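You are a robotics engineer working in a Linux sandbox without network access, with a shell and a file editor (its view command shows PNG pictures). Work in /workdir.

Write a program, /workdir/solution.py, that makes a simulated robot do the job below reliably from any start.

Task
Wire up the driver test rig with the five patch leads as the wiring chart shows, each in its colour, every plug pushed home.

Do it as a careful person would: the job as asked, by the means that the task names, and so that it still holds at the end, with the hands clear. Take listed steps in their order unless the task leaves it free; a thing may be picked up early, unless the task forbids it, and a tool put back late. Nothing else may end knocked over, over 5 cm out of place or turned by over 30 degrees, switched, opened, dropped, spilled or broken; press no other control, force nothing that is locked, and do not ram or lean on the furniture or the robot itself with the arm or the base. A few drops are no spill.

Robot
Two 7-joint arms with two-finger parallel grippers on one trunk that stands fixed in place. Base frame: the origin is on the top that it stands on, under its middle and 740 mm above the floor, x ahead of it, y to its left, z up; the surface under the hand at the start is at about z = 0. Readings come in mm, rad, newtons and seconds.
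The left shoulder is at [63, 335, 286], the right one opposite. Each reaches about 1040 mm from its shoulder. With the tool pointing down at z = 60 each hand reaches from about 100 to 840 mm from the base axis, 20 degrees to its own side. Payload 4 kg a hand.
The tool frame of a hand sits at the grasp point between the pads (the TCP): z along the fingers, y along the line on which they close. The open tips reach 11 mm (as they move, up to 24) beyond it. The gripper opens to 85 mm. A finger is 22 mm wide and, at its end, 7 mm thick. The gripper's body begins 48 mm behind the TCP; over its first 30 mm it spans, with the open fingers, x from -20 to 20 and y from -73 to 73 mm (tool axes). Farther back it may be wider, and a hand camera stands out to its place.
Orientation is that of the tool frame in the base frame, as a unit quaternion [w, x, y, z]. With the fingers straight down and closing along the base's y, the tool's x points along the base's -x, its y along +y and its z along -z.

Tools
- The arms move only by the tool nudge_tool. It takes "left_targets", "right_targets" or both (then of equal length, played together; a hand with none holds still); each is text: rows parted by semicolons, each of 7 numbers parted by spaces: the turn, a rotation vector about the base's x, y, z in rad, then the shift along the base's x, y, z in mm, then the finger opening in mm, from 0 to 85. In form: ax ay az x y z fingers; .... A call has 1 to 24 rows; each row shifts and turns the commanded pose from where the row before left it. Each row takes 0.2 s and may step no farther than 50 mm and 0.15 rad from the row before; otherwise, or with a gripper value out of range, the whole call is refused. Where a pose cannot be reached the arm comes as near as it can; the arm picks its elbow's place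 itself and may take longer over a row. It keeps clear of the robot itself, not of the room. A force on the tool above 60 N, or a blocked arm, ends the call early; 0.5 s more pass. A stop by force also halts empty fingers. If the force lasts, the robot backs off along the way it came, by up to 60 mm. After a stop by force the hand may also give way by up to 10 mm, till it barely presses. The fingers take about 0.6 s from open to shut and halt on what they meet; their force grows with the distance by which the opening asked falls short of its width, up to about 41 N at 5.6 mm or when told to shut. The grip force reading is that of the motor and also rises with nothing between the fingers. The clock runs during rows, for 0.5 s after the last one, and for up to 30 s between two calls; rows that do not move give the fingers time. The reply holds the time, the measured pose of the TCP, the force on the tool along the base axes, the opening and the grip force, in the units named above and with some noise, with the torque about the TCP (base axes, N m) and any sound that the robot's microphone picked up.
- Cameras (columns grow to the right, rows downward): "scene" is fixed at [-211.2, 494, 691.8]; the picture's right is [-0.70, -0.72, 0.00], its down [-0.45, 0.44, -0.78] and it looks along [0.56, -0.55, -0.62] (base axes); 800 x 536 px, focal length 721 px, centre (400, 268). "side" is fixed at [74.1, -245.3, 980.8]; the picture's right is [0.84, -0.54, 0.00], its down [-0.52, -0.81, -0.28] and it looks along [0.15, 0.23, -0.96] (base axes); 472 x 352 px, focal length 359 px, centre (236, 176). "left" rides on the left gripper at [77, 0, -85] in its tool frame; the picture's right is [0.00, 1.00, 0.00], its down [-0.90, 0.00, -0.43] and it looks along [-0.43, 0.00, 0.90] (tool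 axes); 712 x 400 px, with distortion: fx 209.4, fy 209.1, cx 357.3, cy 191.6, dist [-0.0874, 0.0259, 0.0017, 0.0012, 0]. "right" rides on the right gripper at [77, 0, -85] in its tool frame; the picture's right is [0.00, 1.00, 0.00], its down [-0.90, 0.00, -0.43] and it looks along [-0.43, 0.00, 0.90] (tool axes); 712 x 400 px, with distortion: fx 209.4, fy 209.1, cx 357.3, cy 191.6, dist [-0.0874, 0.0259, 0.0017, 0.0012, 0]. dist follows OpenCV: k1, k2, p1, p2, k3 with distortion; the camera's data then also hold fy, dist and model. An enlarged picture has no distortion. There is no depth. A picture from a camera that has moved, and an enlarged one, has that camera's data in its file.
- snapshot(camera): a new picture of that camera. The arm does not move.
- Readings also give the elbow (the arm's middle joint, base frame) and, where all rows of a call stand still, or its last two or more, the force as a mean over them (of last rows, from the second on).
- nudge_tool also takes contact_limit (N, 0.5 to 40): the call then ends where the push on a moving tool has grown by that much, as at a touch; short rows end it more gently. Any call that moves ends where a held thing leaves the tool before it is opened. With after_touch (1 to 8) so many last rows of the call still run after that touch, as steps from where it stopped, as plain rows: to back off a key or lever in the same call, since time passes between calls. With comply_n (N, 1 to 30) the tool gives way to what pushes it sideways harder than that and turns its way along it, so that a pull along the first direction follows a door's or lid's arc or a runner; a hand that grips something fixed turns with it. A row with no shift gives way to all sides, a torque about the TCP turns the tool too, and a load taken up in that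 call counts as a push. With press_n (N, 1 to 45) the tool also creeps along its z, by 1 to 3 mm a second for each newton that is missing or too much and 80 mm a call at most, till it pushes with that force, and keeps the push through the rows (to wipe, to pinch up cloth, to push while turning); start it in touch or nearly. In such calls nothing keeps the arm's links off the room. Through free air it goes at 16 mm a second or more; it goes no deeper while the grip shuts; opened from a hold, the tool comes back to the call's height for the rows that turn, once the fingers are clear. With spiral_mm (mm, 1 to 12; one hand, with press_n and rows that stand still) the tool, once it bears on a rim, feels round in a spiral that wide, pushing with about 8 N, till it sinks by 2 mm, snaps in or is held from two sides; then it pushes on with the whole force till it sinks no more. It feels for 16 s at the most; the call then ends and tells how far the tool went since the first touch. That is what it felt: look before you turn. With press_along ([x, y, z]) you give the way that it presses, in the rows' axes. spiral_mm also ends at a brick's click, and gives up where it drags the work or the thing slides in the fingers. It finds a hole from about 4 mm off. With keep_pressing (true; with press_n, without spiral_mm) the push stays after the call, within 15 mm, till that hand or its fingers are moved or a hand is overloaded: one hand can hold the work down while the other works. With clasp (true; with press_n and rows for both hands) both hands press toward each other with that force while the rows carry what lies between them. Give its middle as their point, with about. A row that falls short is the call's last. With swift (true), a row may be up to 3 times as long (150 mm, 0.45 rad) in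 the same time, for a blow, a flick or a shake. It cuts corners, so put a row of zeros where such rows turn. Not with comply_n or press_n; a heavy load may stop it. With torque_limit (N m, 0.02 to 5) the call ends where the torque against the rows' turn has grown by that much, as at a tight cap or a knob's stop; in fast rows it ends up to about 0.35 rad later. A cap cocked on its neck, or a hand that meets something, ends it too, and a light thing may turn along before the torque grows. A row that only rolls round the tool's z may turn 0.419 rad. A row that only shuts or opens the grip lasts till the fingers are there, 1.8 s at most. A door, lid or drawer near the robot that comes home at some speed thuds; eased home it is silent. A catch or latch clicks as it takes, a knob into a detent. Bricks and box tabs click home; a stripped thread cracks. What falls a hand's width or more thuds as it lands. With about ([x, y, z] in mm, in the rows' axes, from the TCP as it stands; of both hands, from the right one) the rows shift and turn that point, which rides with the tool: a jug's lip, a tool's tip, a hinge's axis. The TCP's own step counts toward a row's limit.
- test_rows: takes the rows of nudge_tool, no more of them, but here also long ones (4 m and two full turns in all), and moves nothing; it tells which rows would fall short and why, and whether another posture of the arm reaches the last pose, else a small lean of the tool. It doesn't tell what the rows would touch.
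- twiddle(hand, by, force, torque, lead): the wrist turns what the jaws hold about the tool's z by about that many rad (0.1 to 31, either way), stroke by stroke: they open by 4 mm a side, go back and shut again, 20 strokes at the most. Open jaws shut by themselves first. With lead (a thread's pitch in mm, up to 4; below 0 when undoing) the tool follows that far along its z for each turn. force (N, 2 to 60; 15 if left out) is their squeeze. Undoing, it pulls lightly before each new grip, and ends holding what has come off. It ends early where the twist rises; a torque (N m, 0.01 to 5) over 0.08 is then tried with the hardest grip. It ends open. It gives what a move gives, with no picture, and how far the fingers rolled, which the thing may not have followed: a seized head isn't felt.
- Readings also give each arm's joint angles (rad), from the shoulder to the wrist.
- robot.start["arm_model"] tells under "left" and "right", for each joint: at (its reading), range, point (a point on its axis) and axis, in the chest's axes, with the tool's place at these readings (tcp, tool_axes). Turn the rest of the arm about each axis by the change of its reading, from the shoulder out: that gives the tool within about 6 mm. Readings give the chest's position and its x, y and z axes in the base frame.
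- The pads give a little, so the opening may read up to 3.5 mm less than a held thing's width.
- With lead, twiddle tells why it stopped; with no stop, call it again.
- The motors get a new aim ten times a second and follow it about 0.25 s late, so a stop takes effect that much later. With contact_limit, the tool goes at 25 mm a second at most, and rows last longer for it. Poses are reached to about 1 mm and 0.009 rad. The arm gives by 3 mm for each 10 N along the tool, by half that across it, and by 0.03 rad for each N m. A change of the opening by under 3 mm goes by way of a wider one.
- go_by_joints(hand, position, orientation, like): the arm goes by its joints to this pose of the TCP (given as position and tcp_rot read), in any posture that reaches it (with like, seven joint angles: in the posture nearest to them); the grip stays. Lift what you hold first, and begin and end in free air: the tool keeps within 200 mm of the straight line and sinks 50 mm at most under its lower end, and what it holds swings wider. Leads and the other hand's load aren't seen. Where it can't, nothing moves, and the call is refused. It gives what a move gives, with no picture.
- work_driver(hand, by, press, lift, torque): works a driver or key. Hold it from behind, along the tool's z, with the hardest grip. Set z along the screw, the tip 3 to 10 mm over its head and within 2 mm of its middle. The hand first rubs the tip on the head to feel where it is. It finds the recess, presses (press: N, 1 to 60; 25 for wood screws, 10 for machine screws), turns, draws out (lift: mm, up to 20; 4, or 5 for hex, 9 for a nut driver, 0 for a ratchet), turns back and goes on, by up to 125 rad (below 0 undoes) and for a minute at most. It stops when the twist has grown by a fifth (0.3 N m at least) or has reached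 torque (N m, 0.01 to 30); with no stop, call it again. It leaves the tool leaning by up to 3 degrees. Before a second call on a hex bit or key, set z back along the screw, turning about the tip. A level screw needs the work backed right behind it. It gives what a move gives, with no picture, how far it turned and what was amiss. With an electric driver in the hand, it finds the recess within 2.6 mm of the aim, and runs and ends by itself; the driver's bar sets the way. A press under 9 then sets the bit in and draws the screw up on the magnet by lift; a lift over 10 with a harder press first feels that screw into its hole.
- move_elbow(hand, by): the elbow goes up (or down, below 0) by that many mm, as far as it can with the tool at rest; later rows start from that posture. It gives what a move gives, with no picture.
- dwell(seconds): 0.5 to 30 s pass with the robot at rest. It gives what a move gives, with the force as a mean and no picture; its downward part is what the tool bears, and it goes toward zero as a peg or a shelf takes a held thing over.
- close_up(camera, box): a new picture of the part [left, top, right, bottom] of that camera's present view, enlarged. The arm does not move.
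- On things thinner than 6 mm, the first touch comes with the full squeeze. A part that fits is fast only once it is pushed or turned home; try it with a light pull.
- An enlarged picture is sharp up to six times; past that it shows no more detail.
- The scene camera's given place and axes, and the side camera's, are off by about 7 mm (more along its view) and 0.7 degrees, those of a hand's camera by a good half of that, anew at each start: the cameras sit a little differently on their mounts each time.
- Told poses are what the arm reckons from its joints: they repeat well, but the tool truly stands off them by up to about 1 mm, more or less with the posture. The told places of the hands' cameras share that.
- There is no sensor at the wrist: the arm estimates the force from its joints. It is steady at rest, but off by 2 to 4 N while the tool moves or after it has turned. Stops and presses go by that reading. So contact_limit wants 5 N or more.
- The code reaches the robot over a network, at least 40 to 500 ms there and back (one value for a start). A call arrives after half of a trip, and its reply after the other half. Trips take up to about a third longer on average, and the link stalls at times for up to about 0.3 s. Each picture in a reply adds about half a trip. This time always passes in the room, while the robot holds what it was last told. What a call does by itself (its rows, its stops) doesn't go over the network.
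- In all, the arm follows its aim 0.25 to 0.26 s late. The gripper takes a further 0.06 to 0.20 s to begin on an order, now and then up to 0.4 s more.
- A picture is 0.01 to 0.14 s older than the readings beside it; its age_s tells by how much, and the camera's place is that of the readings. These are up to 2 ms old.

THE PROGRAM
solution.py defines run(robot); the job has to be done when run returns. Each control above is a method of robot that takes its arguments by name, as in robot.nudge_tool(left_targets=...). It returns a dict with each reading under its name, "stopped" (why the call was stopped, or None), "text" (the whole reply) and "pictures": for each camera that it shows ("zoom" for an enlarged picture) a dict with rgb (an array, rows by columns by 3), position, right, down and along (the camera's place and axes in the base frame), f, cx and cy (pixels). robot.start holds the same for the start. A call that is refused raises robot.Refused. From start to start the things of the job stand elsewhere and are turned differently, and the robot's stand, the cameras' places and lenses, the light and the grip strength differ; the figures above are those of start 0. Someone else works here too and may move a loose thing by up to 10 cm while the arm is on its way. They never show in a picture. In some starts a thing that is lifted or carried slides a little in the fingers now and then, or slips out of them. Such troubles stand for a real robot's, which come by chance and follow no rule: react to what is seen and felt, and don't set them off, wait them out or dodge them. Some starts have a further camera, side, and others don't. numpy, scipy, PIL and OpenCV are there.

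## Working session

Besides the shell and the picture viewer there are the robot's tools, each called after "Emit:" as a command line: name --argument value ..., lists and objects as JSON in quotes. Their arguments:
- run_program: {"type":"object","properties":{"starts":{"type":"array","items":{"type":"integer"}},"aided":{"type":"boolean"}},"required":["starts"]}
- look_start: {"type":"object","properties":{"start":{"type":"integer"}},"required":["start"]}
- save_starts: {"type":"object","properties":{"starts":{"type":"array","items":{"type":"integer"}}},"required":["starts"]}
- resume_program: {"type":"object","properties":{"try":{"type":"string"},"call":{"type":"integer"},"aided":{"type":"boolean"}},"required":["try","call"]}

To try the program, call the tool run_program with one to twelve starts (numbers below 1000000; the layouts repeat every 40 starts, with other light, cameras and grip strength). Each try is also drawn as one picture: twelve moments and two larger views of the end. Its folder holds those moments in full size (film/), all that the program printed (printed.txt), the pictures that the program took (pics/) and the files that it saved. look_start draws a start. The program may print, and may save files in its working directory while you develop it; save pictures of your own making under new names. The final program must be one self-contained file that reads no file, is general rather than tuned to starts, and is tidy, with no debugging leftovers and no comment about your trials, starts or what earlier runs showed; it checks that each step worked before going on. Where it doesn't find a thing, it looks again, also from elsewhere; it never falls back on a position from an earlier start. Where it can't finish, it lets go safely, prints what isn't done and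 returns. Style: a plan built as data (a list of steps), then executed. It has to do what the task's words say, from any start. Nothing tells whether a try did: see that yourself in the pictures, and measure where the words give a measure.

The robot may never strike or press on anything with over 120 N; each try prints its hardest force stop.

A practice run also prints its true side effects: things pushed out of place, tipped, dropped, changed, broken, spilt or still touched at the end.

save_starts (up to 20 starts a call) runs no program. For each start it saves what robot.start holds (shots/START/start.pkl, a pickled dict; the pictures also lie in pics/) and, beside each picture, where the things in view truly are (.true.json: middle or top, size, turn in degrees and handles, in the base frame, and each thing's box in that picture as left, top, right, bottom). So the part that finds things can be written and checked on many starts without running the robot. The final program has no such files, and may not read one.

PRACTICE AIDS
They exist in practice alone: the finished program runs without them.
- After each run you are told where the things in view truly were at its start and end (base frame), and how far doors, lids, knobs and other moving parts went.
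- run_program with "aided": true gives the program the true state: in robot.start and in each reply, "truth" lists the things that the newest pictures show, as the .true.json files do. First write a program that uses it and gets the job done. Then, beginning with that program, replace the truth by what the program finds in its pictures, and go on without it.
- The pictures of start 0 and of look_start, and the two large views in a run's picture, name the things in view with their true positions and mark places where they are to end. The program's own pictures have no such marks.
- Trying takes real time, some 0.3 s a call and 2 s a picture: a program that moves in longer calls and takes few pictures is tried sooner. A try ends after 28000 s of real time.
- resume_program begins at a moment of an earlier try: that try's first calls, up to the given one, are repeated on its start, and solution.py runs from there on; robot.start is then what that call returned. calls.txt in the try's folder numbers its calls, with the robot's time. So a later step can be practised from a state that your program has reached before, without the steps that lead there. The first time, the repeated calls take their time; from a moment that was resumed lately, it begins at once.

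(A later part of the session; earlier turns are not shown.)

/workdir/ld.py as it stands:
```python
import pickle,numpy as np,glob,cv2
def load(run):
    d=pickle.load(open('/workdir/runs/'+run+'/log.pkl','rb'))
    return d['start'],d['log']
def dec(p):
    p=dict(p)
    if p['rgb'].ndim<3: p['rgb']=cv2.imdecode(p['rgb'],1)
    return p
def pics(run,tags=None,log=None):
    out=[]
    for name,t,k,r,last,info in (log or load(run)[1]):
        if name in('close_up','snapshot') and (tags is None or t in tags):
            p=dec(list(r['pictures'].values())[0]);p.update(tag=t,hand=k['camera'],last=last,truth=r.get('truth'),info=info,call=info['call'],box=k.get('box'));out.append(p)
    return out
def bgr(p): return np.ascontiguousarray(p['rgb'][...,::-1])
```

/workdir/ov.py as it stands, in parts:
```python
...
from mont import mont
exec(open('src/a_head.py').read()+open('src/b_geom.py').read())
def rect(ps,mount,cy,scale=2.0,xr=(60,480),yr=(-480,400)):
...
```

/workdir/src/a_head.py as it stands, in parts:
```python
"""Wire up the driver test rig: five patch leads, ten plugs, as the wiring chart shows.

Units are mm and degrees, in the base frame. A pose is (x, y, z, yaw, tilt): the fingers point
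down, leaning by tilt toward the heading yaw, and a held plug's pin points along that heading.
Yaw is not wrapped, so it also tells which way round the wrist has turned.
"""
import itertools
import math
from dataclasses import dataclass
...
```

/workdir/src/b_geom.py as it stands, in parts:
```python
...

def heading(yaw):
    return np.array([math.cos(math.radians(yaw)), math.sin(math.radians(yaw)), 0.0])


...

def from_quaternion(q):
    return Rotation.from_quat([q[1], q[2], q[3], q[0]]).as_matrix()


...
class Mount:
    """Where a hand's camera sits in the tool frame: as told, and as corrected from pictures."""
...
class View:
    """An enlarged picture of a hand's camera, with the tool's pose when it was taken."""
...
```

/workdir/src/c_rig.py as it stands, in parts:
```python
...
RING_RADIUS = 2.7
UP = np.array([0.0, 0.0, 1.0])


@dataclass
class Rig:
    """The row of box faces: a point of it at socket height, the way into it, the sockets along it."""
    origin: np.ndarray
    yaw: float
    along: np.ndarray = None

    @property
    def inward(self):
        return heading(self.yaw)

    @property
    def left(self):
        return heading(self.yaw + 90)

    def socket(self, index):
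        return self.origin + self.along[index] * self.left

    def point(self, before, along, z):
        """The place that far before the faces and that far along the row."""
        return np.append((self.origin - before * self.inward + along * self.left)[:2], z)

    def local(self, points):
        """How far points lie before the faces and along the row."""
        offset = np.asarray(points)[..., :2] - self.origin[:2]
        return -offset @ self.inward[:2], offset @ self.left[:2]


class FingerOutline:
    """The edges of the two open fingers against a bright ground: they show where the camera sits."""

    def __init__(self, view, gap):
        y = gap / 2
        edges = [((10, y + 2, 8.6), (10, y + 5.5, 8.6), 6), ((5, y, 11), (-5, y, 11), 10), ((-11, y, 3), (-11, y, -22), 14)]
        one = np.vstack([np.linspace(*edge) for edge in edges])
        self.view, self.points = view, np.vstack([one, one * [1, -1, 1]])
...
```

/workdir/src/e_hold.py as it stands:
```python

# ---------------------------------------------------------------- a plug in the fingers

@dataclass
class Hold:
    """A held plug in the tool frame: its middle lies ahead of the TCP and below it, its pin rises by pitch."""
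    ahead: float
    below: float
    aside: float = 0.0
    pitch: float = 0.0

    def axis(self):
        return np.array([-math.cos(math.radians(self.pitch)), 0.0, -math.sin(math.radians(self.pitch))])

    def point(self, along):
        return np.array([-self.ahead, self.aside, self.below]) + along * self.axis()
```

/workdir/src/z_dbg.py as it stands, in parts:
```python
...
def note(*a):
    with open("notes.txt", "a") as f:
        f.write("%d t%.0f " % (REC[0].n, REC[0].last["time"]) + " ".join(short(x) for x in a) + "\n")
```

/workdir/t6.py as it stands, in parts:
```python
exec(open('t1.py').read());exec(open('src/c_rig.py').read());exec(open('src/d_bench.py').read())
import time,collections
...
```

```bash
cd /workdir && python3 - <<'EOF'
import pickle,glob
L=pickle.load(open('/workdir/runs/003_start0/log.pkl','rb'))
for e in L:
    if e[0]=='test_rows': print([x for x in e if isinstance(x,dict)])
EOF
```

```text
[{'right_targets': '0 0 1.57 -100 50 -200 85'}, {'stopped': None, 'text': 'every row is in reach', 'every row is in reach': '', 'truth': [{'name': 'red patch lead', 'centre': [314.0, 196.0, 2.0], 'corners': [[289.0, 131.0, 2.0], [319.0, 126.0, 2.0], [344.0, 280.0, 6.0], [302.0, 279.0, 6.0]], 'top_z': 6.0}, {'name': 'red banana plug', 'centre': [301.0, 308.0, 6.0], 'size': [12.0, 12.0, 59.0], 'yaw': 2.0, 'tilt': 90, 'foot_top_z': [-2.0, 13.0]}, {'name': 'red banana plug', 'centre': [343.0, 309.0, 6.0], 'size': [12.0, 12.0, 59.0], 'yaw': 2.0, 'tilt': 90, 'foot_top_z': [-2.0, 13.0]}, {'name': 'yellow patch lead', 'centre': [244.0, -91.0, 2.0], 'corners': [[219.0, -8.0, 6.0], [232.0, -160.0, 2.0], [263.0, -159.0, 2.0], [261.0, -6.0, 6.0]], 'top_z': 6.0}, {'name': 'yellow banana plug', 'centre': [217.0, 21.0, 6.0], 'size': [12.0, 12.0, 59.0], 'yaw': 3.0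, 'tilt': 90, 'foot_top_z': [-2.0, 13.0]}, {'name': 'yellow banana plug', 'centre': [259.0, 23.0, 6.0], 'size': [12.0, 12.0, 59.0], 'yaw': 3.0, 'tilt': 90, 'foot_top_z': [-2.0, 13.0]}, {'name': 'black patch lead', 'centre': [195.0, -325.0, 2.0], 'corners': [[154.0, -382.0, 2.0], [183.0, -394.0, 2.0], [248.0, -255.0, 6.0], [209.0, -239.0, 6.0]], 'top_z': 6.0}, {'name': 'black banana plug', 'centre': [220.0, -213.0, 6.0], 'size': [12.0, 12.0, 59.0], 'yaw': -23.0, 'tilt': 90, 'foot_top_z': [-2.0, 13.0]}, {'name': 'black banana plug', 'centre': [259.0, -229.0, 6.0], 'size': [12.0, 12.0, 59.0], 'yaw': -23.0, 'tilt': 90, 'foot_top_z': [-2.0, 13.0]}, {'name': 'blue patch lead', 'centre': [392.0, 24.0, 2.0], 'corners': [[351.0, 98.0, 6.0], [395.0, -48.0, 2.0], [424.0, -38.0, 2.0], [391.0, 112.0, 6.0]], 'top_z': 6.0}, {'name': 'blue banana plug', 'centre': [342.0, 126.0, 6.0], 'size': [12.0, 12.0, 59.0], 'yaw': 18.0, 'tilt': 90, 'foot_top_z': [-2.0, 13.0]}, {'name': 'blue banana plug', 'centre': [382.0, 139.0, 6.0], 'size': [12.0, 12.0, 59.0], 'yaw': 18.0, 'tilt': 90, 'foot_top_z': [-2.0, 13.0]}, {'name': 'green patch lead', 'centre': [359.0, -202.0, 2.0], 'corners': [[333.0, -267.0, 2.0], [363.0, -272.0, 2.0], [394.0, -122.0, 6.0], [352.0, -115.0, 6.0]], 'top_z': 6.0}, {'name': 'green banana plug', 'centre': [357.0, -87.0, 6.0], 'size': [12.0, 12.0, 59.0], 'yaw': -9.0, 'tilt': 90, 'foot_top_z': [-2.0, 13.0]}, {'name': 'green banana plug', 'centre': [399.0, -94.0, 6.0], 'size': [12.0, 12.0, 59.0], 'yaw': -9.0, 'tilt': 90, 'foot_top_z': [-2.0, 13.0]}, {'name': 'wiring chart', 'centre': [649.0, -11.0, 133.0], 'size': [420.0, 193.0, 265.0], 'yaw': -90.0, 'tilt': 0, 'foot_top_z': [0.0, 265.0]}], 'pictures': {}}]
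[{'right_targets': '0 0 -4.7 -100 50 -200 85'}, {'stopped': None, 'text': 'every row is in reach', 'every row is in reach': '', 'truth': [{'name': 'red patch lead', 'centre': [314.0, 196.0, 2.0], 'corners': [[289.0, 131.0, 2.0], [319.0, 126.0, 2.0], [344.0, 280.0, 6.0], [302.0, 279.0, 6.0]], 'top_z': 6.0}, {'name': 'red banana plug', 'centre': [301.0, 308.0, 6.0], 'size': [12.0, 12.0, 59.0], 'yaw': 2.0, 'tilt': 90, 'foot_top_z': [-2.0, 13.0]}, {'name': 'red banana plug', 'centre': [343.0, 309.0, 6.0], 'size': [12.0, 12.0, 59.0], 'yaw': 2.0, 'tilt': 90, 'foot_top_z': [-2.0, 13.0]}, {'name': 'yellow patch lead', 'centre': [244.0, -91.0, 2.0], 'corners': [[219.0, -8.0, 6.0], [232.0, -160.0, 2.0], [263.0, -159.0, 2.0], [261.0, -6.0, 6.0]], 'top_z': 6.0}, {'name': 'yellow banana plug', 'centre': [217.0, 21.0, 6.0], 'size': [12.0, 12.0, 59.0], 'yaw': 3.0, 'tilt': 90, 'foot_top_z': [-2.0, 13.0]}, {'name': 'yellow banana plug', 'centre': [259.0, 23.0, 6.0], 'size': [12.0, 12.0, 59.0], 'yaw': 3.0, 'tilt': 90, 'foot_top_z': [-2.0, 13.0]}, {'name': 'black patch lead', 'centre': [195.0, -325.0, 2.0], 'corners': [[154.0, -382.0, 2.0], [183.0, -394.0, 2.0], [248.0, -255.0, 6.0], [209.0, -239.0, 6.0]], 'top_z': 6.0}, {'name': 'black banana plug', 'centre': [220.0, -213.0, 6.0], 'size': [12.0, 12.0, 59.0], 'yaw': -23.0, 'tilt': 90, 'foot_top_z': [-2.0, 13.0]}, {'name': 'black banana plug', 'centre': [259.0, -229.0, 6.0], 'size': [12.0, 12.0, 59.0], 'yaw': -23.0, 'tilt': 90, 'foot_top_z': [-2.0, 13.0]}, {'name': 'blue patch lead', 'centre': [392.0, 24.0, 2.0], 'corners': [[351.0, 98.0, 6.0], [395.0, -48.0, 2.0], [424.0, -38.0, 2.0], [391.0, 112.0, 6.0]], 'top_z': 6.0}, {'name': 'blue banana plug', 'centre': [342.0, 126.0, 6.0], 'size': [12.0, 12.0, 59.0], 'yaw': 18.0, 'tilt': 90, 'foot_top_z':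 [-2.0, 13.0]}, {'name': 'blue banana plug', 'centre': [382.0, 139.0, 6.0], 'size': [12.0, 12.0, 59.0], 'yaw': 18.0, 'tilt': 90, 'foot_top_z': [-2.0, 13.0]}, {'name': 'green patch lead', 'centre': [359.0, -202.0, 2.0], 'corners': [[333.0, -267.0, 2.0], [363.0, -272.0, 2.0], [394.0, -122.0, 6.0], [352.0, -115.0, 6.0]], 'top_z': 6.0}, {'name': 'green banana plug', 'centre': [357.0, -87.0, 6.0], 'size': [12.0, 12.0, 59.0], 'yaw': -9.0, 'tilt': 90, 'foot_top_z': [-2.0, 13.0]}, {'name': 'green banana plug', 'centre': [399.0, -94.0, 6.0], 'size': [12.0, 12.0, 59.0], 'yaw': -9.0, 'tilt': 90, 'foot_top_z': [-2.0, 13.0]}, {'name': 'wiring chart', 'centre': [649.0, -11.0, 133.0], 'size': [420.0, 193.0, 265.0], 'yaw': -90.0, 'tilt': 0, 'foot_top_z': [0.0, 265.0]}], 'pictures': {}}]
```

```bash
cd /workdir && mkdir -p old && cp -r src old/src008 && python3 - <<'EOF'
import re
p='src/a_head.py';s=open(p).read()
s=s[s.index('import itertools'):]
s='''"""Wire up the driver test rig: five patch leads, ten plugs, as the wiring chart shows.

Units are mm and degrees, in the base frame. The left arm does the work; the right one is raised
out of its way. A pose is (x, y, z, yaw, tilt, roll): the fingers point down, a held plug's pin
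points along the heading yaw, and the fingertips lean forward by tilt and to the left by roll.
Yaw is not wrapped, so it also tells which way round the wrist has turned.
"""
'''+s
open(p,'w').write(s)
p='src/b_geom.py';s=open(p).read()
a=s.index('def heading');b=s.index('def from_quaternion')
s=s[:a]+'''UP = np.array([0.0, 0.0, 1.0])
FINGERS_DOWN = np.diag([-1.0, 1.0, -1.0])


def heading(yaw):
    return np.stack([np.cos(np.radians(yaw)), np.sin(np.radians(yaw)), np.zeros(np.shape(yaw))], -1)


def bearing(vector):
    return np.degrees(np.arctan2(vector[..., 1], vector[..., 0]))


def wrap(angle):
    return (angle + 180.0) % 360.0 - 180.0


def distance(one, other):
    """How far apart places lie on the bench."""
    return np.linalg.norm(np.asarray(one)[..., :2] - np.asarray(other)[..., :2], axis=-1)


def pose_at(place, z, yaw, tilt=0.0, roll=0.0):
    place = np.asarray(place, float)
    return np.stack(np.broadcast_arrays(place[..., 0], place[..., 1], z, yaw, tilt, roll), -1)


def attitude(pose):
    """The tool's axes in a pose, as the columns of a matrix."""
    angles = np.asarray(pose)[..., [3, 5, 4]] * [1, 1, -1]
    matrices = Rotation.from_euler("ZXY", angles.reshape(-1, 3), degrees=True).as_matrix()
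    return matrices.reshape(angles.shape + (3,)) @ FINGERS_DOWN


def shifted(pose, shift):
    return pose + np.concatenate([shift, np.zeros_like(shift)], -1)


'''+s[b:]
open(p,'w').write(s)
p='src/c_rig.py';s=open(p).read()
s=s.replace("UP = np.array([0.0, 0.0, 1.0])\n","")
s=s.replace('''        return np.append((self.origin - before * self.inward + along * self.left)[:2], z)
''','''        before, along = np.asarray(before)[..., None], np.asarray(along)[..., None]
        return self.origin * [1, 1, 0] - before * self.inward + along * self.left + z * UP
''').replace("def point(self, before, along, z):","def point(self, before, along, z=0.0):")
open(p,'w').write(s)
EOF
rm src/e_hold.py
cat > src/f_arms.py <<'EOF'


# ---------------------------------------------------------------- the arms

SHOULDERS = {"left": np.array([60.0, 330.0, 286.0]), "right": np.array([60.0, -330.0, 286.0])}
WRIST_LENGTH = 309.5     # from the wrist's centre to the TCP
TIP_REACH = 24.3         # from the TCP to the tips of nearly shut fingers
STIFFNESS = 1.6          # N for each mm that the tool gives way across its axis
OPEN = 85.0
# The nearly shut hand with its camera and wrist, as balls (x, y, z, radius) in the tool frame.
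HAND = np.array([(x * ahead, y * aside, z, radius) for ahead in (1, -1) for aside in (1, -1) for x, y, z, radius in (
    (9, 17, 20, 2), (14, 33, -27, 6), (8, 46, -45, 6), (12, 56, -62, 8), (0, 10, -110, 38), (0, 0, -200, 48), (0, 0, -300, 50))]
    + [(80, y, -95, 25) for y in (-35, 0, 35)], float)


class Trouble(Exception):
    """A step did not work out."""


class Arm:
    """One arm's moves and pictures, in terms of poses."""

    def __init__(self, robot, hand):
        self.robot, self.hand, self.state = robot, hand, robot.start
        self.shoulder, self.mount = SHOULDERS[hand], Mount(robot.start, hand)
        self.yaw, self.grip, self.heard = 0.0, OPEN, ""

    def reading(self, name):
        return np.array(self.state[f"{self.hand}_{name}"], float)

    @property
    def place(self):
        return self.reading("position")

    @property
    def tool(self):
        return from_quaternion(self.reading("tcp_rot"))

    @property
    def gap(self):
        return float(self.reading("finger_gap"))

    @property
    def pose(self):
        yaw, roll, dip = Rotation.from_matrix(self.tool @ FINGERS_DOWN).as_euler("ZXY", degrees=True)
        return np.array([*self.place, self.yaw + wrap(yaw - self.yaw), -dip, roll])

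    def wrist(self, pose):
        """Where the wrist's centre is, from the shoulder."""
        return pose[..., :3] - WRIST_LENGTH * attitude(pose)[..., 2] - self.shoulder

    def wrist_turn(self, pose):
        """How far the tool is turned from the arm's own plane; 180 is the middle of the joint's range."""
        return pose[..., 3] - bearing(self.wrist(pose))

    def note_reply(self, reply):
        self.state = reply
        self.heard += f"{reply.get('heard', '')} "
        self.yaw = self.pose[3]

    def play(self, rows, **options):
        """Run rows of (turn, shift); tells whether the robot stopped them."""
        lines = [" ".join(f"{value:.4f}" for value in (*turn, *shift, self.grip)) for turn, shift in rows]
        for first in range(0, len(lines), 24):
            self.note_reply(self.robot.nudge_tool(**{self.hand + "_targets": "; ".join(lines[first:first + 24])}, **options))
            if self.state["stopped"]:
                return True
        return False

    def move(self, *poses, grip=None, step=45.0, settle=0):
        """Go through these poses in free air, keeping the wrist off the arm's own shoulder."""
        path = [self.pose]
        for pose in poses:
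            change = pose - path[-1]
            count = math.ceil(max(np.linalg.norm(change[:3]) / step, np.linalg.norm(change[3:]) / 7.0, 1))
            path += list(np.linspace(path[-1], pose, count + 1)[1:])
        path = np.array(path)
        outward = self.wrist(path)[:, :2]
        radius = np.linalg.norm(outward, axis=1, keepdims=True)
        path[:, :2] += outward * np.maximum(0.0, min(275.0, radius[0, 0], radius[-1, 0]) / radius - 1)
        rows = []
        for before, after in zip(path, path[1:]):
            turn = Rotation.from_matrix(attitude(after) @ attitude(before).T).as_rotvec()
            parts = math.ceil(max(np.linalg.norm(turn) / 0.145, np.linalg.norm((after - before)[:3]) / 49.0, 1))
            rows += [(turn / parts, (after - before)[:3] / parts)] * parts
        self.grip = self.grip if grip is None else grip
        if self.play(rows + [(np.zeros(3), np.zeros(3))] * settle):
            raise Trouble(f"the arm was stopped: {self.state['stopped']}")
        miss = self.pose - path[-1]
        if np.linalg.norm(miss[:3]) > 8 or np.abs(miss[3:]).max() > 4:
            note("short", miss, self.reading("force"), self.reading("joint angles"), path[-1])  # DBG
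            raise Trouble("the arm fell short of its pose")

    def slide(self, shift, step=10.0, settle=0, **options):
        """Shift the tool in a straight line from where it was last sent; tells whether it was stopped."""
        count = math.ceil(max(np.linalg.norm(shift) / step, 1))
        return self.play([(np.zeros(3), shift / count)] * count + [(np.zeros(3), np.zeros(3))] * settle, **options)

    def fingers(self, grip):
        self.grip = grip
        self.slide(np.zeros(3), settle=2)

    def jump(self, pose):
        """Go to a pose by the joints, into the plain posture with the elbow up."""
        swing, turn = -math.radians(bearing(self.wrist(pose))), math.radians(180 - self.wrist_turn(pose))
        like = [swing, 0.25, 0.0, 1.6, 0.0, 1.3, float(np.clip(turn, -2.6, 2.6))]
        x, y, z, w = Rotation.from_matrix(attitude(pose)).as_quat().tolist()
        try:
            self.note_reply(self.robot.go_by_joints(hand=self.hand, position=pose[:3].tolist(), orientation=[w, x, y, z], like=like))
        except self.robot.Refused as refusal:
            raise Trouble(f"the {self.hand} arm has no way to its place: {refusal}") from None
        self.yaw = pose[3]
        if np.linalg.norm(self.place - pose[:3]) > 10:
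            raise Trouble(f"the {self.hand} arm did not get to its place")

    def look(self, box):
        reply = self.robot.close_up(camera=self.hand, box=[int(round(edge)) for edge in box])
        self.heard += f"{reply.get('heard', '')} "
        return View(reply["pictures"]["zoom"], self.mount)

    def box_round(self, points, margin=4.0):
        """The part of the hand camera's picture that shows these points."""
        lens = self.robot.start["pictures"][self.hand]
        local = ((np.asarray(points) - self.place) @ self.tool - self.mount.place - self.mount.shift) @ self.mount.axes
        flat = local[:, :2] / local[:, 2:]
        square = np.sum(flat ** 2, axis=1, keepdims=True)
        uv = [lens["cx"], lens["cy"]] + lens["f"] * flat * (1 + lens["dist"][0] * square + lens["dist"][1] * square ** 2)
        size = np.array(lens["rgb"].shape[1::-1])
        return [*np.clip(uv.min(0) - margin, 0, size - 20), *np.clip(uv.max(0) + margin, 20, size)]
EOF
python3 - <<'EOF'
from ld import *
st,L=load('008_start22')
print([ (e[2]['hand'],np.round(e[2]['position']),np.round(e[2]['like'],2),e[3][e[2]['hand']+'_joint angles']) for e in L if e[0]=='go_by_joints'][:3])
print([ (e[4]['right_position'],e[4]['right_joint angles']) for e in L[178:180]])
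EOF
```

```text
[('right', array([ 420., -370.,  320.]), array([-0.11,  0.25,  0.  ,  1.6 ,  0.  ,  1.3 ,  0.11]), [-0.161, 0.138, -0.056, 1.669, 0.007, 1.337, 0.105]), ('left', array([300.,  30., 300.]), array([0.9 , 0.25, 0.  , 1.6 , 0.  , 1.3 , 2.25]), [0.925, 0.147, -0.07, 1.735, 0.138, 1.192, 2.103]), ('left', array([275.,  40., 300.]), array([0.93, 0.25, 0.  , 1.6 , 0.  , 1.3 , 2.21]), [0.808, 0.182, -0.091, 1.684, -0.038, 1.325, 2.25])]
[([339.4, -64.8, 25.9], [0.223, 0.833, -0.796, 2.037, 0.958, 0.705, 1.133]), ([378.6, -204.2, 55.8], [-0.305, 0.789, -0.993, 2.161, 1.012, 0.771, 1.768])]
```

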